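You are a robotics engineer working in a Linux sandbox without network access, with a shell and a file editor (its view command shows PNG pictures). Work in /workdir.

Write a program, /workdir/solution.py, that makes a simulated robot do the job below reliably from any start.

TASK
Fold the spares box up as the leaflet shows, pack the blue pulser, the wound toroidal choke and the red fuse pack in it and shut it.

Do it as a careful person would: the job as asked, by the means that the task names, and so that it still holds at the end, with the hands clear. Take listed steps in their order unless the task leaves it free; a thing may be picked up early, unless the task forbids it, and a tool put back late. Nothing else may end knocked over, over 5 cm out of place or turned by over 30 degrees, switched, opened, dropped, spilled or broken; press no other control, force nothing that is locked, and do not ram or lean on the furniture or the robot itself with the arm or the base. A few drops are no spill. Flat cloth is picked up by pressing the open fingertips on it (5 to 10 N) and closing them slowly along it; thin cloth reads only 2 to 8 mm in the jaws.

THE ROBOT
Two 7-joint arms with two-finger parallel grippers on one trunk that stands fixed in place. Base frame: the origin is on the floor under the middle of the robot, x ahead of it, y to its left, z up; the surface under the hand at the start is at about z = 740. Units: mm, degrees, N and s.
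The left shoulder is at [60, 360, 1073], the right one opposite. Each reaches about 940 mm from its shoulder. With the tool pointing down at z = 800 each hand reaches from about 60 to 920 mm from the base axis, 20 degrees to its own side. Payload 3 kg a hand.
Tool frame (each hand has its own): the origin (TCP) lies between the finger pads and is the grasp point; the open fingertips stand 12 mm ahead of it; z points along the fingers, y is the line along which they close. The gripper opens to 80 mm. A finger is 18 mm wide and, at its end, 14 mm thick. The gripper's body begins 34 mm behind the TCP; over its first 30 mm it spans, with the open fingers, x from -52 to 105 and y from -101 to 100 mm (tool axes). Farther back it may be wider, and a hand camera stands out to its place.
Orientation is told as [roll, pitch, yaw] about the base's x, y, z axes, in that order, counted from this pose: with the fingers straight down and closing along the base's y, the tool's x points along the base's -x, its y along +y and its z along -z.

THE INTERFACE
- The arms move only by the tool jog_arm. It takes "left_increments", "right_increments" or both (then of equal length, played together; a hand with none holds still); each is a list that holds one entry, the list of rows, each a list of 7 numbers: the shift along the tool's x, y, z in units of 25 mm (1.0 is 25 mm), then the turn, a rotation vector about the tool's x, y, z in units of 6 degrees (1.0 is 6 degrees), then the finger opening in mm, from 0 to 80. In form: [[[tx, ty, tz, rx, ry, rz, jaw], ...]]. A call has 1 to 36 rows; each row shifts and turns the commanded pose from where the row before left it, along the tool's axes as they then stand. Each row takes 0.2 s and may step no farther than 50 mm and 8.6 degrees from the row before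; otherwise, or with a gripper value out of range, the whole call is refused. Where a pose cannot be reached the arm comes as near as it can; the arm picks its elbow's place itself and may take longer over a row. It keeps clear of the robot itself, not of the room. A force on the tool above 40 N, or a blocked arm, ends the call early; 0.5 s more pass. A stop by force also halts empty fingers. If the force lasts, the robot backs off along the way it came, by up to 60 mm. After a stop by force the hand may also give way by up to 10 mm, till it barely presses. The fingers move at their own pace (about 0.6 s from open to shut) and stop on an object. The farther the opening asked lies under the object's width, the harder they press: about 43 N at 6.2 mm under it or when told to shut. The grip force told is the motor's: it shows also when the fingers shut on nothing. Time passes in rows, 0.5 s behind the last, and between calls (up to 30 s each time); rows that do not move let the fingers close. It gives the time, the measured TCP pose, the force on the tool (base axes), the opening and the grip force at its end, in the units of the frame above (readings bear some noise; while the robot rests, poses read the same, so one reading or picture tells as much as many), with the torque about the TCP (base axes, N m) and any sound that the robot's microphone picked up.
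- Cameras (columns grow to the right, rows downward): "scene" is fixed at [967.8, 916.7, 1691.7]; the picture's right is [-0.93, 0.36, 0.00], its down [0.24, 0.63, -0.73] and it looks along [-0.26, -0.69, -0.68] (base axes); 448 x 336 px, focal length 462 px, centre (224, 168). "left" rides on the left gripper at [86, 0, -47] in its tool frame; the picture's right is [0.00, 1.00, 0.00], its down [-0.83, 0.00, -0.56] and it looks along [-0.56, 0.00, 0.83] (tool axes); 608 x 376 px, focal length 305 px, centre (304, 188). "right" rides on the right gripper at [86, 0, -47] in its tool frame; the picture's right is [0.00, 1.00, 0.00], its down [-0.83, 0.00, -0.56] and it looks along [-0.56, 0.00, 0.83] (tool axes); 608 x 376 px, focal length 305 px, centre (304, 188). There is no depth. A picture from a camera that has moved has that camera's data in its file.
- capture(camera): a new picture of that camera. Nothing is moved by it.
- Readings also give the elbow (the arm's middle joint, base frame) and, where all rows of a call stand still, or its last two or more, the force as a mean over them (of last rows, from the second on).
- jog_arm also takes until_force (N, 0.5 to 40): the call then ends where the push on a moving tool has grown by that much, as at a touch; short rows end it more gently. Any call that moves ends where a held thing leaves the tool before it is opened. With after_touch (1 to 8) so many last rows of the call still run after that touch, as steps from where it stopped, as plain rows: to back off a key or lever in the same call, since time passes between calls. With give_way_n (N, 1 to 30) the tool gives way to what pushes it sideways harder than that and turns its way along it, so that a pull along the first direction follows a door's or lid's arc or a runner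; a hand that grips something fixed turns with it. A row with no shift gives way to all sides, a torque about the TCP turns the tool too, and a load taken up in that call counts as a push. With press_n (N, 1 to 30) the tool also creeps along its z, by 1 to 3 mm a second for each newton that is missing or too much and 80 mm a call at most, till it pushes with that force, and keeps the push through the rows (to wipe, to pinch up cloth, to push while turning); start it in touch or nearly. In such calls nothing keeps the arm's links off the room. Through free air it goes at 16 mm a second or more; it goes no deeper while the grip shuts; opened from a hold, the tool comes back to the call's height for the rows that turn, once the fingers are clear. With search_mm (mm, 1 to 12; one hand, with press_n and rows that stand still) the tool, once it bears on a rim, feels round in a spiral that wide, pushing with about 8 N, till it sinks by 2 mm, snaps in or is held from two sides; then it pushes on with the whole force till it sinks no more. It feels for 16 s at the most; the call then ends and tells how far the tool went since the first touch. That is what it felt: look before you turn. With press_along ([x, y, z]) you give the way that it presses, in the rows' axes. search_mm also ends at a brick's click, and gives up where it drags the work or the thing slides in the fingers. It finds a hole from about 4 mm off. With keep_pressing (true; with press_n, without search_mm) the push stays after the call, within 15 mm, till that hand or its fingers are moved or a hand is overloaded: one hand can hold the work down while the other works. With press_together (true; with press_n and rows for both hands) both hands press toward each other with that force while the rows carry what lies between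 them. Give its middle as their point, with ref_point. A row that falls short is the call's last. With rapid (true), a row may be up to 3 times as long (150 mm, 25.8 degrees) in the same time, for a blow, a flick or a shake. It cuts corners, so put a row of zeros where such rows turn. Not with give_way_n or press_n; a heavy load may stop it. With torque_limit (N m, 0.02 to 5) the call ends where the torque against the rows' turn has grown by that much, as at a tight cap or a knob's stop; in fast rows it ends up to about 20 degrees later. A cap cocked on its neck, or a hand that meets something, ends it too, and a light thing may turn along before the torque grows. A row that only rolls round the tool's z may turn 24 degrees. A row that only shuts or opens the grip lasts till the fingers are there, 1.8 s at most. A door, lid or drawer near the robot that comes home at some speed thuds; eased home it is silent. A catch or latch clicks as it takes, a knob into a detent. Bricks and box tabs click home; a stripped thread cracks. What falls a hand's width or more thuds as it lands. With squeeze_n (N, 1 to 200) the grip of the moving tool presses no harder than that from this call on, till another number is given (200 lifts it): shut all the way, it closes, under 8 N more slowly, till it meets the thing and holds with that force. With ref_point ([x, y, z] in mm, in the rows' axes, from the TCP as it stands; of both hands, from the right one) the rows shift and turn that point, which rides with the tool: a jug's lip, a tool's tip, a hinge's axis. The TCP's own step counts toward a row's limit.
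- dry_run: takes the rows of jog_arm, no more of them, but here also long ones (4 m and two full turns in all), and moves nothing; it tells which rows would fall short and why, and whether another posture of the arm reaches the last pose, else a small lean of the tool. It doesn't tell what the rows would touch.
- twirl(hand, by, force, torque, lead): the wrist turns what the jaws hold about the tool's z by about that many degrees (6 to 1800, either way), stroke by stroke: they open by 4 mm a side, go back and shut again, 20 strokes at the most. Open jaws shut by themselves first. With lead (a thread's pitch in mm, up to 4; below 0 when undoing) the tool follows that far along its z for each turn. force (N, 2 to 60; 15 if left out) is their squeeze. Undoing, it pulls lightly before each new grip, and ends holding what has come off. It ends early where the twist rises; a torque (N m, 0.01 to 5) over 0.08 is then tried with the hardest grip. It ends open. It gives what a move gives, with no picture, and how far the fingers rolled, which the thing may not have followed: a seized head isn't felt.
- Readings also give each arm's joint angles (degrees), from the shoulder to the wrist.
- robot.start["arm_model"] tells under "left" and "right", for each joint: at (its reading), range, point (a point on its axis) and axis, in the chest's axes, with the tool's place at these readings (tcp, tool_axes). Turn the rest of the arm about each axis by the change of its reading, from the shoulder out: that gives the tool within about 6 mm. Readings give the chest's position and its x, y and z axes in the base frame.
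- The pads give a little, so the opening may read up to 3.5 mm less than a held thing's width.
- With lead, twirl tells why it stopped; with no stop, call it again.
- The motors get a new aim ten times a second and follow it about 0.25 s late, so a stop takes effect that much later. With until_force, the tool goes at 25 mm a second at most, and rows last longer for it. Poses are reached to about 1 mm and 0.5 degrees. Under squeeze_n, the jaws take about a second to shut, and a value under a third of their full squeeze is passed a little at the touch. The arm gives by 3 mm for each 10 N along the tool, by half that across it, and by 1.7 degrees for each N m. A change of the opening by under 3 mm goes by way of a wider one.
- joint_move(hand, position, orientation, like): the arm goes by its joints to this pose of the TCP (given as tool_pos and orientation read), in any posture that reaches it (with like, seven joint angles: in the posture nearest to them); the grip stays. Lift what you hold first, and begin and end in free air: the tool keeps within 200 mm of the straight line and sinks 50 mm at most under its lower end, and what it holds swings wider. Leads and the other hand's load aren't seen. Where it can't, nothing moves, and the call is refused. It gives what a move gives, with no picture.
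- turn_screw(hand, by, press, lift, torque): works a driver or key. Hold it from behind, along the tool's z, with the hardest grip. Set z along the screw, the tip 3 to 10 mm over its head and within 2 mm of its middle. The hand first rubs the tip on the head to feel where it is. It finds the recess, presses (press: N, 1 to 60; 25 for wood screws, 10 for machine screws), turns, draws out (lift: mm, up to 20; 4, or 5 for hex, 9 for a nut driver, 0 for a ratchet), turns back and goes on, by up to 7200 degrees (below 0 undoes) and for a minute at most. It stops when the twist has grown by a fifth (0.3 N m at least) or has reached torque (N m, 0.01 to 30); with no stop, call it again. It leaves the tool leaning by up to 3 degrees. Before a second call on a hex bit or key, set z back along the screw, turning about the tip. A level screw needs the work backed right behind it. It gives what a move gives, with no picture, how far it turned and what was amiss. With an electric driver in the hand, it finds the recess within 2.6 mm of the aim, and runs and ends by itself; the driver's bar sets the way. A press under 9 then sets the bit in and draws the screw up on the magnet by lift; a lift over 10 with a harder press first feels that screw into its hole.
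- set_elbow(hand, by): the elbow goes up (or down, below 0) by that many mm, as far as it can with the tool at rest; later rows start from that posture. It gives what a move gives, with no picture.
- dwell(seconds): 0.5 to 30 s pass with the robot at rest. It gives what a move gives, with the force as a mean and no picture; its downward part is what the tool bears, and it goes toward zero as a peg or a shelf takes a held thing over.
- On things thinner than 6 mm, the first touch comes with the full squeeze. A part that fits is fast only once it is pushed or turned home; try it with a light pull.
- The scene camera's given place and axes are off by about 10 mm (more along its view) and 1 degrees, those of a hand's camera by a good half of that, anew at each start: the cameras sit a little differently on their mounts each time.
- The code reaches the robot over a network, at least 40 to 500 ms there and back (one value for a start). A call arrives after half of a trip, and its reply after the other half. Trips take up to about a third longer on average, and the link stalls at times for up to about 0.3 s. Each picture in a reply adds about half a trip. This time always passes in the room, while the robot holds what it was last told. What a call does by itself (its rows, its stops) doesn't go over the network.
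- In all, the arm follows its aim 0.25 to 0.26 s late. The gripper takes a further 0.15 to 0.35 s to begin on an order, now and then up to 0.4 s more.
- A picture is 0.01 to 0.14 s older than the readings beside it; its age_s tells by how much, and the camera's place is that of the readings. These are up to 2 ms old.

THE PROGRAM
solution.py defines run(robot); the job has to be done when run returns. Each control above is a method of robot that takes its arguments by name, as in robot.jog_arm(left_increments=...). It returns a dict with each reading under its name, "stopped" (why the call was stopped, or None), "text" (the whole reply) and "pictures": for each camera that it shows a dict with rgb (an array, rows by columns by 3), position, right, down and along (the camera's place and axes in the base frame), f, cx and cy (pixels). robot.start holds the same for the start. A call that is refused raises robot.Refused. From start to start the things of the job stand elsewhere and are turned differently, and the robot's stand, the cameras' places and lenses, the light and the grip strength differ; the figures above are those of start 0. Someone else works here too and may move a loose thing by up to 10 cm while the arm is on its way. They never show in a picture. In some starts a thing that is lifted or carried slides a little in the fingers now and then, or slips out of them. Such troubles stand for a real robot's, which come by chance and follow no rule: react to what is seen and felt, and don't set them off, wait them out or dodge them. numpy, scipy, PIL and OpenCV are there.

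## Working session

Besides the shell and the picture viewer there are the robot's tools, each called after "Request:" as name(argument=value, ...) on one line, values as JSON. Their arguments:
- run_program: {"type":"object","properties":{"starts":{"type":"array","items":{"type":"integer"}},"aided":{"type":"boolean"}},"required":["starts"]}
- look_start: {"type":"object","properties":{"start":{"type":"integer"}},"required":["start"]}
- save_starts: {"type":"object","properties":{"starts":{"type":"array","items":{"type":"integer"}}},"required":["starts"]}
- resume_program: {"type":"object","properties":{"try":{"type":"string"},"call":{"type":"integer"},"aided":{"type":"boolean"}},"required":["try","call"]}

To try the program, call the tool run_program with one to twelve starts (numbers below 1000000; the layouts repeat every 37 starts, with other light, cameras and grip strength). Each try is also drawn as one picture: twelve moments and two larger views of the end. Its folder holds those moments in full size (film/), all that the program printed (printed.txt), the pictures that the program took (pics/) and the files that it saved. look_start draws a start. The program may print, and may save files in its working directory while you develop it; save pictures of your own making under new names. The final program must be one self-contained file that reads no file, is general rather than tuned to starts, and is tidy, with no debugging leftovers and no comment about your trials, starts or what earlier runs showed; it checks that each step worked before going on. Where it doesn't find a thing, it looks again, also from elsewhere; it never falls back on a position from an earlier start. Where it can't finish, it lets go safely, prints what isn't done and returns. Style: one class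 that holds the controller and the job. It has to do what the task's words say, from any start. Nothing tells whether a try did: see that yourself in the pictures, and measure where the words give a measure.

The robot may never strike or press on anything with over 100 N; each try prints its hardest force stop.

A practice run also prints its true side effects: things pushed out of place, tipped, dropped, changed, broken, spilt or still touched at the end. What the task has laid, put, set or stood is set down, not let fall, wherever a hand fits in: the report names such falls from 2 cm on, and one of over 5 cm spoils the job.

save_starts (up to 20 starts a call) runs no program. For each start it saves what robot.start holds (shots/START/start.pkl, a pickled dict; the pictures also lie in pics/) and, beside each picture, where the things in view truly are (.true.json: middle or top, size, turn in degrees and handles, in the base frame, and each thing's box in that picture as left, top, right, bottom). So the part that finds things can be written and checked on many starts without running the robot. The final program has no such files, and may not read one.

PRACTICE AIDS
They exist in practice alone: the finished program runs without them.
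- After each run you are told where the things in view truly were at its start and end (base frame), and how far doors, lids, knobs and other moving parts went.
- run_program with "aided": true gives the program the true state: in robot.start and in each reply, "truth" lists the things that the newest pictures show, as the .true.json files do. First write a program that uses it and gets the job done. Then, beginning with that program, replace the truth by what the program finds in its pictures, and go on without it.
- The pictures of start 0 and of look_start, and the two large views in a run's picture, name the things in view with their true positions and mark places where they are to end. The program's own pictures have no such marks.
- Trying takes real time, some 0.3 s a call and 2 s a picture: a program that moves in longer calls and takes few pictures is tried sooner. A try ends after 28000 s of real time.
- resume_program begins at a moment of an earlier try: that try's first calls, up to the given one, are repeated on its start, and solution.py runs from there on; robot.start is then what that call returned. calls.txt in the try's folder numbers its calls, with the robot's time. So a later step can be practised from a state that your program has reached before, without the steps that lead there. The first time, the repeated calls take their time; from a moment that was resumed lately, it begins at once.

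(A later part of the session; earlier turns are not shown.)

```bash
cd /workdir && cat src/a_head.py src/b_motion.py
```

```text
"""Folds the spares box up, packs the three parts into it and shuts it.

The job is planned in the box frame: its origin lies on the table under the middle of the box's
floor, y points to the lid and z up. The "lid hand" works from the +y and -x sides and the "tray
hand" from the -y and +x sides; x is mirrored where that keeps the arms from crossing.

A hand's pose is [x, y, z, az, lx, ly, jaw]: the point between the fingertips, the azimuth of its
camera, the lean of its wrist toward x and y, and the opening. Units are mm, degrees and N.
"""
import contextlib
import itertools
import re

import cv2
import numpy as np
from scipy.optimize import differential_evolution
from scipy.spatial.transform import Rotation

HANDS = ('left', 'right')
CAMERAS = (*HANDS, 'scene')
BACKDROP, INNER_FACE, OUTER_FACE = range(3)
FINGER_ROW = 284  # the fingers fill a hand's picture from here down
GOOD_FIT, POOR_FIT = .66, .55  # shares of the box's edges that the pictures bear out
CAMERA_SPREAD = (5, 5, 5, .7, .7, .7, 2.5)
POSE = ('x', 'y', 'z', 'az', 'lx', 'ly', 'jaw')
TABLE = 740.0
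SHOULDER = {'left': np.array([60., 360, 1073]), 'right': np.array([60., -360, 1073])}
MID_AZIMUTH = {'left': 97., 'right': 263.}  # the middle of each wrist's range
ARM_CRAMPED, ARM_SPAN = 275.0, 708.0  # from shoulder to wrist, nearly folded and nearly stretched
HIGH_Z = 260.0  # fingertips at this height keep the gripper above the leaflet
PARKING = {'left': ((430, 340, 1040), (440, 430, 1040)), 'right': ((470, -170, 1030), (530, -260, 1250))}
FINGER = 9.0  # half a finger's width
FINGER_END = 14.0  # a fingertip's thickness
SKIM = 0.9  # height at which a fingertip meets the edge of flat card

# The blank's creases, and the widths of the panels beyond them.
SIDE_X, SIDE_WIDTH = 81.5, 48.3
WING_X, WING_WIDTH = 77.0, 39.5
FLAP_Y, FLAP_WIDTH = 275.2, 39.8
EAR_Y, WALL_Y, TOP_Y, INNER_Y = 75.7, 79.1, 127.2, 133.8
CARD = 3.0

# Each panel's parent, outward azimuth and outline from its crease on. Only the half at +x is given.
HALF_BLANK = {
    'floor': (None, 90, [(SIDE_X, -WALL_Y), (SIDE_X, WALL_Y)]),
    'front wall': ('floor', -90, [(83, -WALL_Y), (83, -TOP_Y)]),
    'wall top': ('front wall', -90, [(78.5, -TOP_Y), (78.5, -INNER_Y)]),
    'inner wall': ('wall top', -90, [(78.5, -INNER_Y), (75.5, -180)]),
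    'back wall': ('floor', 90, [(SIDE_X, WALL_Y), (SIDE_X, TOP_Y)]),
    'lid': ('back wall', 90, [(WING_X, TOP_Y), (WING_X, FLAP_Y)]),
    'flap': ('lid', 90, [(72, FLAP_Y), (61, 315)]),
    '{} side': ('floor', 0, [(SIDE_X, -EAR_Y), (129.8, -EAR_Y), (129.8, EAR_Y), (SIDE_X, EAR_Y)]),
    '{} front ear': ('{} side', -90, [(84.7, -EAR_Y), (84.7, -135), (118, -135), (127.8, -116), (127.8, -EAR_Y)]),
    '{} back ear': ('{} side', 90, [(84.7, EAR_Y), (84.7, 131), (118, 131), (127.8, 112), (127.8, EAR_Y)]),
    '{} wing': ('lid', 0, [(WING_X, 132), (92, 137), (105, 152), (116.5, 174), (116.5, 254), (WING_X, 270)]),
}

FRONT, BACK = ('front wall', 'wall top', 'inner wall'), ('back wall', 'lid', 'flap')

# The angles at which a panel may come to rest.
RANGES = {'floor': (0, 0), 'side': (0, 115), 'front ear': (-45, 115), 'back ear': (-45, 115),
          'front wall': (0, 93), 'wall top': (0, 95), 'inner wall': (0, 125),
          'back wall': (0, 92), 'lid': (-5, 120), 'wing': (0, 125), 'flap': (0, 110)}

# Size of each part, and its place in the box with the camera's azimuth there.
PARTS = {'blue pulser': (46, 55, 21), 'wound toroidal choke': (42, 42, 20), 'red fuse pack': (52, 30, 20)}
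PLACES = {'blue pulser': (20, -25, -90), 'wound toroidal choke': (26, 41, -90), 'red fuse pack': (-39, 12, 180)}
FLAT, *TIPPED = [0, 1, 2], [0, 2, 1], [1, 2, 0]  # the ways in which a part's axes can lie

# The leaflet's printed face, from the middle of its foot; it leans back toward +y.
LEAFLET = np.array([(-210, 0, 0), (210, 0, 0), (210, 134, 265), (-210, 134, 265)], float)

# The gripper's body, its camera and the wrist: spans in the tool's x and y and in height over the fingertips.
HAND_BOXES = [((-27, 27), (-100, 100), (46, 115)), ((-52, 105), (-25, 25), (52, 100)), ((-52, 52), (-52, 52), (115, 280))]


def vec(*values):
    return np.array(values, float)


def unit(v):
    return v / np.linalg.norm(v)


def cos(degrees):
    return np.cos(np.radians(degrees))


def sin(degrees):
    return np.sin(np.radians(degrees))


def heading(degrees):
    return vec(cos(degrees), sin(degrees))


def azimuth(v):
    return np.degrees(np.arctan2(v[1], v[0]))


def wrap(angle, middle=0.0):
    return (angle - middle + 180) % 360 - 180 + middle


def ramp(value, nought, one):
    return np.clip((value - nought) / (one - nought), 0, 1)


def sample(image, pixels):
    return cv2.remap(image.astype(np.float32, copy=False), pixels.astype(np.float32), None, cv2.INTER_LINEAR,
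                     borderMode=cv2.BORDER_REPLICATE)


def rotation(rotvec):
    return cv2.Rodrigues(np.radians(np.asarray(rotvec, float)))[0]


def along_outline(corners, spacing):
    """Points along a closed outline, and the outline's direction at each."""
    points, directions = [], []
    for start, end in zip(corners, np.roll(corners, -1, 0)):
        count = int(np.linalg.norm(end - start) / spacing) + 1
        points += [start + (end - start) * (i + .5) / count for i in range(count)]
        directions += [unit(end - start)] * count
    return np.array(points), np.array(directions)


def rectangle(centre, yaw, size, z):
    corners = np.array([(-1, -1, 0), (1, -1, 0), (1, 1, 0), (-1, 1, 0)]) * size / 2
    return corners @ rotation((0, 0, yaw)).T + (*centre[:2], z)


def whole_blank():
    """Each panel's parent, a point on its crease, the crease's direction and the outline in the card's middle plane."""
    panels = {}
    for name, (parent, az, half) in HALF_BLANK.items():
        for word, side in (('left', -1), ('right', 1)):
            corners = half if '{}' in name else half + [(-x, y) for x, y in half[::-1]]
            outline = np.array([(side * x, y, CARD / 2) for x, y in corners])
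            panels[name.format(word)] = parent and parent.format(word), outline[0], vec(sin(az), -side * cos(az), 0), outline
    return panels


def edge_samples(outline):
    """Pairs of close points along the edges of both faces."""
    points, directions = along_outline(outline, 7)
    pairs = np.stack([points, points + directions], 1)
    return np.concatenate([pairs + (0, 0, side * CARD / 2) for side in (-1, 1)])


PANELS = whole_blank()
ANGLE_LIMITS = np.array([RANGES[re.sub('left |right ', '', name)] for name in PANELS], float)
EDGE_SAMPLES = {name: edge_samples(panel[3]) for name, panel in PANELS.items()}
CHOKE_RING = np.array([(*radius * heading(az), z) for radius, z in ((16, -2), (18, 2), (16, 6), (12, 8)) for az in range(0, 360, 20)])


def lowest(cost, bounds, guess, effort):
    guess = np.clip(guess, bounds[:, 0] + 1e-6, bounds[:, 1] - 1e-6)
    return differential_evolution(cost, bounds, x0=guess, popsize=7, maxiter=effort, tol=0, polish=False, seed=0).x


def prepared(camera, picture):
    """A picture, cut off above the fingers, with the colour maps that the fits use."""
    rgb = picture['rgb'][:FINGER_ROW if camera in HANDS else None]
    red, green, blue = np.moveaxis(np.log(cv2.GaussianBlur(rgb.astype(np.float32), (0, 0), .9) + 6), 2, 0)
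    warmth, tint = red - blue, green - (red + blue) / 2
    greyish = (abs(warmth) < .3) & (abs(tint) < .1)
    if greyish.any():
        warmth, tint = warmth - np.percentile(warmth[greyish], 25), tint - np.median(tint[greyish])
    brown = ramp(warmth, .25, .42) * ramp(tint, -.08, -.02) * ramp(tint, .28, .2)
    step = 9 if camera in HANDS else 5
    grid = np.mgrid[4:rgb.shape[1]:step, 4:rgb.shape[0]:step].reshape(2, -1).T
    return dict(picture, camera=camera, position=vec(*picture['position']),
                axes=np.column_stack([picture[key] for key in ('right', 'down', 'along')]),
                light=green, warmth=warmth, grid=grid, brown=cv2.blur(brown, (5, 5))[grid[:, 1], grid[:, 0]],
                colours=dict(zip(PARTS, (warmth < -.4, tint > .11 + abs(warmth - .1) / 14, (tint < -.2) & (warmth > .35)))))


def coloured_points(part, eye):
    """Points whose hull is what an eye sees of a part's colour, both from the part's middle. The pulser's ends are black."""
    if part == 'wound toroidal choke':
        return CHOKE_RING
    signs, half = np.array(list(itertools.product((-1, 1), repeat=3))), vec(*PARTS[part]) / 2
    if part == 'blue pulser':
        return signs[(signs * eye > (half[0] + np.linalg.norm(eye) / 9, np.inf, 0)).any(1)] * (half - (0, 1.5, 0))
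    return signs * half


def to(x=None, y=None, z=None, **more):
    """A waypoint in the box frame; what it leaves out stays as it is. n is its least number of rows."""
    return {key: value for key, value in dict(x=x, y=y, z=z, **more).items() if value is not None}


class BoxPacker:
    def __init__(self, robot):
        self.robot = robot
        self.reading = robot.start
        self.aim = {hand: self.measured(hand) for hand in HANDS}
        self.origin, self.yaw, self.mirror = vec(0, 0, TABLE), 0.0, 1
        self.lid_hand, self.tray_hand = HANDS
        self.first_origin = self.origin
        self.angle = dict.fromkeys(PANELS, 0.0)
        self.free_z = HIGH_Z
        self.parts, self.leaflet, self.carrier = {}, None, None
        self.camera_fix = {camera: np.zeros(7) for camera in CAMERAS}  # shift, turn, per cent of focal length

    # ------------------------------------------------------------------ frames

    @property
    def box_axes(self):
        return rotation((0, 0, self.yaw)) * (self.mirror, 1, 1)

    @staticmethod
    def tool_axes(pose):
        return rotation((-pose[5], pose[4], 0)) @ rotation((0, 0, pose[3])) * (1, -1, -1)

    def other(self, hand):
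        return HANDS[1 - HANDS.index(hand)]

    def measured(self, hand):
        axes = Rotation.from_euler('xyz', self.reading[hand + '_orientation'], degrees=True).as_matrix()
        axes = axes * (-1, 1, -1)
        up = -axes[:, 2]
        lean = heading(azimuth(up)) * np.degrees(np.arctan2(np.hypot(*up[:2]), up[2]))
        camera = azimuth(rotation((lean[1], -lean[0], 0)) @ axes[:, 0])
        return vec(*(self.reading[hand + '_tool_pos'] - 12 * up), wrap(camera, MID_AZIMUTH[hand]), *lean,
                   np.clip(self.reading[hand + '_width'], 0, 80))

    def in_box(self, pose):
        axes = self.box_axes.T
        return vec(*axes @ (pose[:3] - self.origin), azimuth(axes[:2, :2] @ heading(pose[3])),
                   *axes[:2, :2] @ pose[4:6], pose[6])

    def in_base(self, hand, pose):
        axes = self.box_axes
        camera = wrap(azimuth(axes[:2, :2] @ heading(pose[3])), MID_AZIMUTH[hand])
        return vec(*(axes @ pose[:3] + self.origin), camera, *axes[:2, :2] @ pose[4:6], pose[6])

    def resolve(self, hand, waypoint, before=None):
        """The pose in the base frame that a waypoint stands for."""
        local = self.in_box(self.aim[hand] if before is None else before)
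        return self.in_base(hand, vec(*(waypoint.get(key, value) for key, value in zip(POSE, local))))

    def waypoint(self, pose):
        return dict(zip(POSE, self.in_box(pose)))

    def place(self, hand):
        return self.in_box(self.measured(hand))

    def force(self, hand):
        return self.box_axes.T @ self.reading[hand + '_force']

    def wrist(self, hand, pose):
        axes = self.tool_axes(pose)
        top = pose[:3] - 222 * axes[:, 2]
        return top + 88 * unit(axes[:, :2] @ axes[:, :2].T @ (SHOULDER[hand] - top))

    def stretch(self, hand, pose):
        return np.linalg.norm(self.wrist(hand, pose) - SHOULDER[hand])

    def within_reach(self, hand, waypoint):
        """The waypoint, drawn in if it is far from the shoulder, or lowered if it is so close that the elbow would stick out."""
        pose = self.resolve(hand, waypoint)
        inward = (SHOULDER[hand] - pose[:3])[:2]
        if abs(inward[1]) > 135:
            pose[2] = min(pose[2], TABLE + max(135, np.linalg.norm(inward) - 190))
        while self.stretch(hand, pose) > ARM_SPAN:
            pose[:2] += 4 * unit(inward)
        return dict(waypoint, **to(*self.in_box(pose)[:3]))

    def share_work(self):
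        """The lid goes to the hand on the side that it points to."""
        leftward = heading(azimuth(self.origin) + 83)
        self.lid_hand, self.tray_hand = HANDS if heading(self.yaw + 90) @ leftward > 0 else HANDS[::-1]
        self.mirror = -1 if (heading(self.yaw) @ leftward > 0) == (self.lid_hand == 'left') else 1

    # ------------------------------------------------------------------ motion

    def interpolate(self, hand, waypoints, before=None):
        pose, poses = self.aim[hand] if before is None else before, []
        for waypoint in waypoints:
            goal = self.resolve(hand, waypoint, pose)
            step = goal - pose
            rows = np.ceil(max(np.linalg.norm(step[:3]) / 40, np.linalg.norm(step[3:6]) / 7.5, waypoint.get('n', 1)))
            poses += [vec(*(pose + step * i / rows)[:6], goal[6]) for i in range(1, int(rows) + 1)]
            pose = goal
        return poses

    def increments(self, pose, poses):
        rows = []
        for goal in poses:
            old, new = self.tool_axes(pose), self.tool_axes(goal)
            shift = goal[:3] - pose[:3] - 12 * (new[:, 2] - old[:, 2])
            turn = Rotation.from_matrix(old.T @ new).as_rotvec(degrees=True)
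            rows.append(vec(*old.T @ shift / 25, *turn / 6, goal[6]).tolist())
            pose = goal
        return [rows]

    def jog(self, tracks, **options):
        rows = {hand + '_increments': self.increments(self.aim[hand], poses) for hand, poses in tracks.items()}
        self.reading = self.robot.jog_arm(**rows, **options)
        self.aim.update({hand: poses[-1].copy() for hand, poses in tracks.items()})
        text = self.reading['text']
        if self.reading['stopped'] or 'out of reach' in text:
            for hand in HANDS:
                self.aim[hand][:6] = self.measured(hand)[:6]
        return text

    def move(self, paths, resumes=2, **options):
        """Leads the hands through their waypoints together, going on after a passing jolt. Returns what was told."""
        tracks = {hand: self.interpolate(hand, waypoints) for hand, waypoints in paths.items()}
        told = ''
        while any(tracks.values()):
            rows = max(map(len, tracks.values()))
            tracks = {hand: poses + poses[-1:] * (rows - len(poses)) for hand, poses in tracks.items()}
            before = {hand: self.aim[hand].copy() for hand in HANDS}
            text = self.jog({hand: poses[:36] for hand, poses in tracks.items()}, **options)
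            told += text
            stop = self.reading['stopped'] or ''
            short = [hand for hand, poses in tracks.items() if np.linalg.norm((poses[:36][-1] - self.aim[hand])[:3]) > 6]
            if not stop and not short:
                tracks = {hand: poses[36:] for hand, poses in tracks.items()}
                continue
            if resumes and re.search('the other arm|arm on something outside', text):
                for hand in HANDS:
                    self.raise_elbow(hand, -30, 400 if 'the other arm' in text else 40)
            elif resumes and not stop and re.search('joint [13] at its end', text):
                self.reading = self.robot.set_elbow(hand=short[0], by=-50)
            elif not resumes or not stop or re.search(r'blocked \((?!hand on something outside)', stop):
                raise InterruptedError('a hand was stopped' if stop else 'a hand could not reach its place')
            resumes, options = resumes - 1, {}
            row = re.search(r'row (\d+)', stop or text)
            done = max(0, (int(row.group(1)) if row else min(rows, 36)) - 2)
            for hand in HANDS:
                rest = ([before[hand]] + tracks[hand])[done:] if hand in tracks else [before[hand]]
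                tracks[hand] = [self.aim[hand] + (rest[0] - self.aim[hand]) * i / 4 for i in (1, 2, 3)] + rest
        return told

    def go(self, hand, *waypoints, **options):
        return self.move({hand: waypoints}, **options)

    def travel(self, hand, *waypoints):
        """Moves a hand through free air. Near the shoulder the elbow swings out, so it is put back every few rows."""
        poses = self.interpolate(hand, waypoints)
        while poses:
            rows = 3 if min(self.stretch(hand, pose) for pose in poses[:12]) < 480 else 12
            self.go(hand, *map(self.waypoint, poses[:rows]), resumes=0)
            poses = poses[rows:]
            if self.aim[hand][2] > TABLE + 125:
                self.untwist(hand)

    def raise_elbow(self, hand, least, most):
        """Raises an elbow that has swung outward by less or more than that."""
        outward = unit(np.cross((0, 0, SHOULDER[hand][1]), self.wrist(hand, self.aim[hand]) - SHOULDER[hand]))
        if not least < (self.reading[hand + '_elbow'] - SHOULDER[hand]) @ outward < most:
            self.reading = self.robot.set_elbow(hand=hand, by=100)

    def untwist(self, hand):
        """Turns back an arm that has rolled about itself, since its elbow would swing wide or a joint come to its end."""
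        swing, lift, upper_roll, bend, fore_roll, tilt, _ = self.reading[hand + '_joint angles']
        if abs(upper_roll) > 25 or abs(fore_roll) > 35:
            sense, az = -np.sign(SHOULDER[hand][1]), azimuth(self.wrist(hand, self.aim[hand]) - SHOULDER[hand])
            like = vec(sense * az, lift * cos(swing - sense * az), 0, max(45, bend), 0, tilt * cos(fore_roll),
                       sense * (az + 180 - self.aim[hand][3]))
            with contextlib.suppress(self.robot.Refused):
                self.reading = self.robot.joint_move(hand=hand, position=self.reading[hand + '_tool_pos'],
                                                     orientation=self.reading[hand + '_orientation'], like=like.tolist())

    def upward(self, hand):
        return to(z=max(self.within_reach(hand, to(z=self.free_z))['z'], self.aim[hand][2] - TABLE), n=3)

    def rise(self):
        try:
            self.move({hand: [self.upward(hand)] for hand in HANDS})
        except InterruptedError:
            back = {hand: self.aim[hand] + vec(*25 * unit(SHOULDER[hand] - self.aim[hand][:3]), 0, 0, 0, 0) for hand in HANDS}
            self.move({hand: [to(*self.in_box(back[hand])[:3], n=3), self.upward(hand)] for hand in HANDS})

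    def station(self, places, height=None):
        """Brings both hands above new places. Where one has to turn, they first make room for each other."""
        for hand in HANDS:
            self.untwist(hand)
        places = {hand: self.within_reach(hand, dict(place, z=height or self.free_z)) for hand, place in places.items()}
        goals = {hand: self.resolve(hand, places[hand]) for hand in HANDS}
        paths = {hand: [self.upward(hand)] for hand in HANDS}
        steps = [goals[hand] - self.aim[hand] for hand in HANDS]
        if any(abs(step[3]) > 20 or step[2] < -50 for step in steps):
            rows = int(max(max(abs(step[3]) / 7, np.linalg.norm(step[:3]) / 35) for step in steps)) + 1
            for poses, n in ((self.aim, 4), (goals, rows)):
                local = {hand: self.in_box(poses[hand]) for hand in HANDS}
                apart = unit(vec(-1, 1))
                lack = max(0, 250 - (local[self.lid_hand] - local[self.tray_hand])[:2] @ apart)
                for hand, share in ((self.lid_hand, .5), (self.tray_hand, -.5)):
                    x, y = local[hand][:2] + apart * lack * share
                    via = to(x, y, max(self.free_z, places[hand]['z'], self.upward(hand)['z']), az=local[hand][3], lx=0, ly=0, n=n)
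                    paths[hand].append(self.within_reach(hand, via))
        self.move({hand: paths[hand] + [dict(places[hand], n=4)] for hand in HANDS})
        for hand in HANDS:
            self.untwist(hand)
            self.aim[hand][:6] += .4 * (self.measured(hand) - self.aim[hand])[:6]
        return places

    def hold_and_reach(self, worker, start, hold, height=CARD, press=20):
        """The worker goes down to its start while the other hand pins the card to the table."""
        holder = self.other(worker)
        self.station({worker: start, holder: hold})
        self.move({worker: [dict(start, z=70)], holder: [dict(hold, z=70)]})
        for hand in HANDS:
            self.untwist(hand)
        touch = height + FINGER * sin(np.hypot(hold['lx'], hold['ly']))
        self.move({worker: [dict(start, z=start['z'] + 9, n=2), to(z=start['z'] + 3, n=3), to(z=start['z'], n=4)],
                   holder: [dict(hold, z=touch + 8, n=2), to(z=touch + 1, n=3), to(z=touch - press / 2.3, n=4)]})
        if self.force(holder)[2] < .8 * press:
            self.bear_on(holder, lambda depth: to(z=touch - depth), vec(0, 0, 1), press / 2.3 + 2.5, press - 1)

    def skim_table(self, hand, dip):
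        """Brings the fingertips' lowest corner, dip under their middle, to just above the table top."""
        for _ in range(4):
            z = self.place(hand)[2] - dip
            if z < 1.4 and self.force(hand)[2] < 3:
                return
            self.aim[hand][2] += z - SKIM if z >= 1.4 else -.7
            self.go(hand, to(z=SKIM + dip, n=max(1, int(z * 1.5))))

    def bear_on(self, hand, waypoint_at, away, depth, push):
        """Pushes deeper until the card pushes back along `away`; returns the depth that it took."""
        lack = 0
        for _ in range(3):
            depth += min(2.5, lack / 1.5)
            self.go(hand, dict(waypoint_at(depth), n=4), to(n=2), resumes=4)
            lack = push - self.force(hand) @ away
            if lack < 2.5:
                break
        return depth
```

```bash
cd /workdir && cat src/c_vision.py
```

```text
    # ------------------------------------------------------------------ seeing the box

    def panel_frames(self, angles):
        """For each panel, the axes and shift that take it from the flat blank to its place in the base frame."""
        frames = {}
        for name, (parent, point, axis, _) in PANELS.items():
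            turn, (axes, shift) = rotation(axis * angles[name]), frames[parent] if parent else (self.box_axes, self.origin)
            frames[name] = axes @ turn, axes @ (point - turn @ point) + shift
        return frames

    def outlines(self, angles):
        return {name: PANELS[name][3] @ axes.T + shift for name, (axes, shift) in self.panel_frames(angles).items()}

    def look(self, camera):
        return prepared(camera, self.robot.capture(camera=camera)['pictures'][camera])

    def camera(self, view):
        """A view's eye, axes and focal length, with the corrections found for its camera."""
        fix = self.camera_fix[view['camera']]
        return view['position'] + view['axes'] @ fix[:3], view['axes'] @ rotation(fix[3:6]), view['f'] * (1 + fix[6] / 100)

    def project(self, view, points):
        eye, axes, focal = self.camera(view)
        seen = (points - eye) @ axes
        return focal * seen[..., :2] / np.maximum(seen[..., 2:], 1) + (view['cx'], view['cy'])

    def rays(self, view, pixels):
        eye, axes, focal = self.camera(view)
        return eye, (pixels - (view['cx'], view['cy'])) / focal @ axes[:, :2].T + axes[:, 2]

    def cast(self, frames, eye, rays):
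        """How far each ray goes till it meets the box, and what it meets: BACKDROP, INNER_FACE or OUTER_FACE."""
        depth, face = np.full(len(rays), np.inf), np.full(len(rays), BACKDROP)
        for name, (axes, shift) in frames.items():
            corners = PANELS[name][3] @ axes.T + shift - eye
            walls = np.cross(corners, np.roll(corners, 1, 0))
            inside = np.flatnonzero((walls * np.sign(walls[0] @ corners[1]) @ rays.T > 0).all(0))
            height = corners[0] @ axes[:, 2]
            distance = height / (rays[inside] @ axes[:, 2])
            nearer = distance < depth[inside]
            depth[inside[nearer]], face[inside[nearer]] = distance[nearer], INNER_FACE if height < 0 else OUTER_FACE
        return depth, face

    def estimate(self):
        return np.concatenate([self.origin[:2], [self.yaw, *self.angle.values()], *self.camera_fix.values()])

    def assume(self, estimate):
        self.origin, self.yaw = vec(*estimate[:2], TABLE), estimate[2]
        self.angle = dict(zip(PANELS, estimate[3:]))
        self.camera_fix = dict(zip(CAMERAS, estimate[3 + len(PANELS):].reshape(len(CAMERAS), -1)))

    def mismatch(self, views):
        """In how many grid points the pictures and the estimate differ about where the card's brown side shows."""
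        frames = self.panel_frames(self.angle)
        return sum(abs((self.cast(frames, *self.rays(view, view['grid']))[1] == INNER_FACE) - view['brown']).sum()
                   for view in views)

    def search(self, views, shift, turn, panels, effort):
        """Seeks the box within this shift and turn of its last place, with these panels anywhere in their ranges."""
        start = self.estimate()
        free = [0, 1, 2] + [3 + list(PANELS).index(panel) for panel in panels]
        bounds = np.r_[start[:3, None] + np.outer((shift, shift, turn), (-1, 1)), ANGLE_LIMITS][free]

        def cost(values):
            estimate = start.copy()
            estimate[free] = values
            self.assume(estimate)
            return self.mismatch(views) + 8 * np.sum(abs(values - start[free]) / np.ptp(bounds, axis=1))

        return cost(lowest(cost, bounds, start[free], effort))

    def edge_points(self):
        return np.concatenate([EDGE_SAMPLES[name] @ axes.T + shift for name, (axes, shift) in self.panel_frames(self.angle).items()])

    def edge_offsets(self, view, points, blur):
        """For pairs of points along edges: the normal in the picture, the way to the edge seen there, and its weight."""
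        pixels = self.project(view, points)
        normals = (pixels[:, 1] - pixels[:, 0])[:, ::-1] * (1, -1)
        normals /= np.linalg.norm(normals, axis=1, keepdims=True) + 1e-9
        steps = np.arange(-2.5 * blur - 1, 2.5 * blur + 1.1, .5)
        lines = pixels[:, :1] + steps[:, None] * normals[:, None]
        light, warmth = (np.gradient(sample(view[key], lines), .5, axis=1) for key in ('light', 'warmth'))
        contrast = np.hypot(light, 1.5 * warmth)
        peaks = (contrast[:, 1:-1] > contrast[:, :-2]) & (contrast[:, 1:-1] >= contrast[:, 2:])
        weights = peaks * ramp(contrast[:, 1:-1], .012, .1) * np.exp(-.5 * (steps[1:-1] / blur) ** 2)
        total = weights.sum(1)
        return normals, weights @ steps[1:-1] / (total + 1e-9), total / (total + .15)

    def in_sight(self, view, points, margin=3):
        pixels, eye = self.project(view, points), self.camera(view)[0]
        framed = ((pixels > margin) & (pixels < vec(*view['light'].shape[::-1]) - margin)).all(1)
        return framed & (self.cast(self.panel_frames(self.angle), eye, points - eye)[0] > .999)

    def refine(self, views, spread, blurs):
        """Draws the box's edges onto those in the pictures. Returns the misfit, and the share of edges that the hands see."""
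        start, free = self.estimate(), np.flatnonzero(spread)
        for blur in blurs:
            estimate, points = self.estimate(), self.edge_points()
            shown = [self.in_sight(view, points[:, 0]) for view in views]
            found = [self.edge_offsets(view, points, blur) for view in views]

            def across(trial):
                self.assume(trial)
                moved = self.edge_points()[:, 0]
                return np.concatenate([(self.project(view, moved) * edges[0]).sum(1) for view, edges in zip(views, found)])

            slopes = (np.array([across(estimate + .1 * nudge) for nudge in np.eye(len(start))[free]]) - across(estimate)) / .1
            offsets, weights = (np.concatenate([edges[i] for edges in found]) for i in (1, 2))
            weighted = slopes * weights * np.concatenate(shown) / (2 * blur) ** 2
            stiffness = spread[free] ** -2.
            estimate[free] += np.linalg.solve(weighted @ slopes.T + np.diag(stiffness),
                                              weighted @ offsets + stiffness * (start - estimate)[free])
            estimate[3:3 + len(PANELS)] = np.clip(estimate[3:3 + len(PANELS)], *ANGLE_LIMITS.T)
            self.assume(estimate)
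        close = weights[np.concatenate([seen & (view['camera'] in HANDS) for view, seen in zip(views, shown)])]
        return np.sum(.8 - weights[np.concatenate(shown)]), close.sum() / (len(close) + 5)

    def find_blank(self, views):
        """Seeks the flat blank all over the table."""
        found = []
        for self.yaw in (0, 90, 180, 270):
            self.origin = vec(580, 0, TABLE)
            found.append((self.search(views, 280, 55, (), 12), self.yaw, self.origin))
        _, self.yaw, self.origin = min(found, key=lambda option: option[0])

    def calibrate(self, views):
        spread = np.r_[30, 30, 5, np.zeros(len(PANELS)), np.outer((1, 1, 2), CAMERA_SPREAD).ravel()]
        return self.refine(views, spread, (14, 12, 10, 8, 8, 6, 6, 4, 4, 3, 3, 2, 2, 1.5, 1.5))[1]

    def fit_box(self, views, expected, shift=10, turn=4):
        """Fits the box from how it was and from how it should be now. Returns the share of edges that the best fit finds."""
        before, fits = self.estimate(), []
        for angles, free in (({}, ()), (expected, ()), (expected, expected))[:3 if expected else 1]:
            self.assume(before)
            self.angle.update(angles)
            self.search(views, shift, turn, free, 20 if free or shift > 10 else 6)
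            loose = [12 if name in expected else 5 if abs(angle) > 8 else .5 for name, angle in self.angle.items()]
            spread = np.r_[5, 5, 2, 0, loose[1:], np.zeros(7 * len(CAMERAS))]
            misfit, share = self.refine(views, spread, (9, 7, 5, 5, 4, 3, 3, 2, 2, 1.5))
            fits.append((self.mismatch(views) + misfit, share, self.estimate()))
        _, share, estimate = min(fits, key=lambda fit: fit[0])
        self.assume(estimate)
        return share

    def look_from(self, height, lid_place, tray_place):
        places = {self.lid_hand: lid_place, self.tray_hand: tray_place}
        self.station({hand: dict(place, lx=0, ly=0, jaw=80) for hand, place in places.items()}, height)
        return [self.look(hand) for hand in HANDS]

    def look_along(self):
        x = self.stagger() + 20
        return self.look_from(HIGH_Z, to(-x, 125, az=90), to(x, -115, az=-90))

    def look_over(self):
        """Pictures along and across the flat blank."""
        return self.look_along() + self.look_from(150.0, to(-130, 35, az=180), to(90, -35, az=0))

    # ------------------------------------------------------------------ seeing the other things

    def find_leaflet(self, views):
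        """Seeks the rim of the leaflet's light face all around the box, first coarsely and then finely."""
        rim, directions = along_outline(LEAFLET, 40)
        inward = np.cross(unit(np.cross(directions[0], -directions[-1])), directions)
        blank_faces = [cv2.morphologyEx(view['light'], cv2.MORPH_CLOSE, np.ones((5, 5))) for view in views]

        def best_place(yaw, places, gap):
            axes, score = rotation((0, 0, yaw)), np.zeros(len(places))
            for view, light in zip(views, blank_faces):
                inner, outer = (self.project(view, (places[:, None] + rim + inward * step) @ axes.T + self.origin) for step in (gap, -gap))
                framed = ((outer > 0) & (outer < light.shape[::-1])).all(2)
                rise = sample(light, inner) - sample(light, outer)
                score += (framed * np.clip(np.where(rim[:, 2] > 60, abs(rise) / 2, rise) - .04, -.1, .15)).sum(1)
            return score.max(), yaw, places[score.argmax()]

        yaw, place = 0, vec(0, 290, 0)
        for turns, (width, depth), gap in ((range(0, 360, 4), (300, 130), 14), (range(-5, 6), (27, 27), 5)):
            places = place + np.mgrid[-width:width:gap, -depth:depth:gap, :1].reshape(3, -1).T
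            _, yaw, place = max((best_place(yaw + turn, places, gap) for turn in turns), key=lambda found: found[0])
        self.leaflet = (1.02 * LEAFLET + place - (0, 6, 0)) @ rotation((0, 0, yaw)).T + self.origin

    def blobs(self, view, part):
        """For each patch of the part's colour and about its size: where it would lie, and its hull."""
        colour = view['colours'][part].astype(np.uint8)
        reach = 3 if view['camera'] == 'scene' else 9
        count, labels = cv2.connectedComponents(cv2.dilate(colour, np.ones((reach, reach))))
        for label in range(1, count):
            hull = cv2.convexHull(cv2.findNonZero(colour * (labels == label)))[:, 0]
            eye, ray = self.rays(view, (hull.min(0) + hull.max(0)) / 2)
            depth = (TABLE + 12 - eye[2]) / min(ray[2], -1e-3)
            spot = eye + depth * ray
            if np.linalg.norm(spot - self.first_origin) < 600 and 80 < cv2.contourArea(hull) * (depth / view['f']) ** 2 < 7000:
                boxed = (abs(self.box_axes.T @ (spot - self.origin)) < WALL_Y).all()
                yield vec(*spot[:2], TABLE + CARD * boxed), hull

    def fit_part(self, view, part, spot, hull, order):
        """The place and turn at which the part, with its axes in this order, covers the hull best.

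        Both are cast from the eye onto a map of the surface below, where what is hidden doesn't count.
        Returns (share in common, centre, yaw, size).
        """
        size, (eye, rays) = vec(*PARTS[part])[order], self.rays(view, hull)

        def mapped(sight):
            points = (eye - spot + sight * (spot[2] - eye[2]) / np.minimum(sight[:, 2:], -.05))[:, 1::-1] + 90
            return cv2.fillConvexPoly(np.zeros((180, 180), np.uint8), cv2.convexHull(np.int32(16 * points)), 1, shift=4) > 0

        def model(values):
            middle, axes = vec(*values[:2], spot[2] + size[2] / 2), rotation((0, 0, values[2]))[:, np.argsort(order)]
            return mapped(coloured_points(part, (eye - middle) @ axes) @ axes.T + middle - eye)

        def cost(values):
            covered = model(values)
            common, either, hidden, whole = map(np.count_nonzero, (covered & seen, covered & shown | seen, covered & ~shown, covered))
            return .15 * hidden / (whole + 1) - common / (either + 1)

        def around(guess, reach):
            return lowest(cost, guess[:, None] + np.outer(reach, (-1, 1)), guess, 20)

        seen = mapped(rays)
        shown = seen | self.in_sight(view, spot + np.mgrid[-90:90, -90:90, 2:3].reshape(3, -1).T, 0).reshape(seen.shape)
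        rough = around(vec(*spot[:2], 0), (24, 24, 110))
        best = min((around(rough + (0, 0, turn), (8, 8, 12)) for turn in (0, 90)), key=cost)
        centre = vec(*best[:2], spot[2])
        yaw = self.base_yaw(view, centre) if part == 'wound toroidal choke' and order == FLAT else best[2]
        return -cost(best) - .45 * np.mean(~shown[model(best)]), centre, yaw, size

    def base_yaw(self, view, centre):
        """The turn of the choke's square black base."""
        def contrast(yaw):
            inner, outer = (along_outline(rectangle(centre, yaw, (side, side, 0), centre[2] + 2), side / 11.5)[0] for side in (37, 47))
            light = sample(view['light'], self.project(view, np.stack([inner, outer])))
            return np.clip(light[1] - light[0], 0, .8).sum()

        return max(range(0, 90, 2), key=contrast)

    def find_part(self, part, views, least):
        """Takes the part's place from the best picture of it, if its shape fits that well. It is likeliest to lie flat."""
        found = False
        for view in views:
            for blob in self.blobs(view, part):
                fits = [self.fit_part(view, part, *blob, FLAT)]
                if view['camera'] in HANDS and fits[0][0] < .88:
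                    tipped = (self.fit_part(view, part, *blob, order) for order in TIPPED)
                    fits += [fit for fit in tipped if fit[0] > .92]
                share, *place = max(fits, key=lambda fit: fit[0])
                share -= .1 * (view['camera'] == 'scene')
                if share > least:
                    least, self.parts[part], found = share, place, True
        return found

    def seek(self, part):
        """Looks for a part with all cameras: at once, with the arms drawn back, and from over the box."""
        def draw_back():
            for hand in HANDS:
                self.park(hand)
                self.travel(hand, to(az=self.in_box(vec(0, 0, 0, 180, 0, 0, 0))[3]))

        def over_box():
            self.hover('left', vec(*self.origin[:2], TABLE + self.free_z, 180, 0, 0, 80))

        for move in (self.rise, draw_back, over_box):
            move()
            if self.find_part(part, [self.look(camera) for camera in CAMERAS], .5):
                return
        raise RuntimeError(f'finding the {part}')

    def locate(self, part, hand):
        if not self.find_part(part, [self.look(hand)], .6):
            self.seek(part)

    def find_all(self):
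        """Finds the blank, sets the cameras right by it, and then finds the leaflet and the parts."""
        views = [prepared(camera, picture) for camera, picture in self.reading['pictures'].items()]
        for _ in range(3):
            self.find_blank(views)
            self.calibrate(views)
            self.share_work()
            views += self.look_over()
            if self.calibrate(views) > GOOD_FIT:
                break
            views = [self.look(camera) for camera in CAMERAS]
            self.camera_fix = {camera: np.zeros(7) for camera in CAMERAS}
        else:
            raise RuntimeError('finding the blank')
        self.first_origin, self.free_z = self.origin, 130.0
        self.find_leaflet(views)
        for part in PARTS:
            self.find_part(part, views, .6)

    def survey(self, expected):
        """Finds the box again, farther off too if it has moved, and any part that is plainly in sight."""
        views = [self.look(camera) for camera in (CAMERAS if self.free_z > 150 else HANDS)]
        before = self.estimate()
        if self.fit_box(views, expected) < GOOD_FIT:
            self.assume(before)
            views += [self.look('scene')] + self.look_along()
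            if self.fit_box(views, expected, 130, 35) < POOR_FIT:
                raise RuntimeError('finding the box again')
        for part in PARTS:
            self.find_part(part, views, .86)
```

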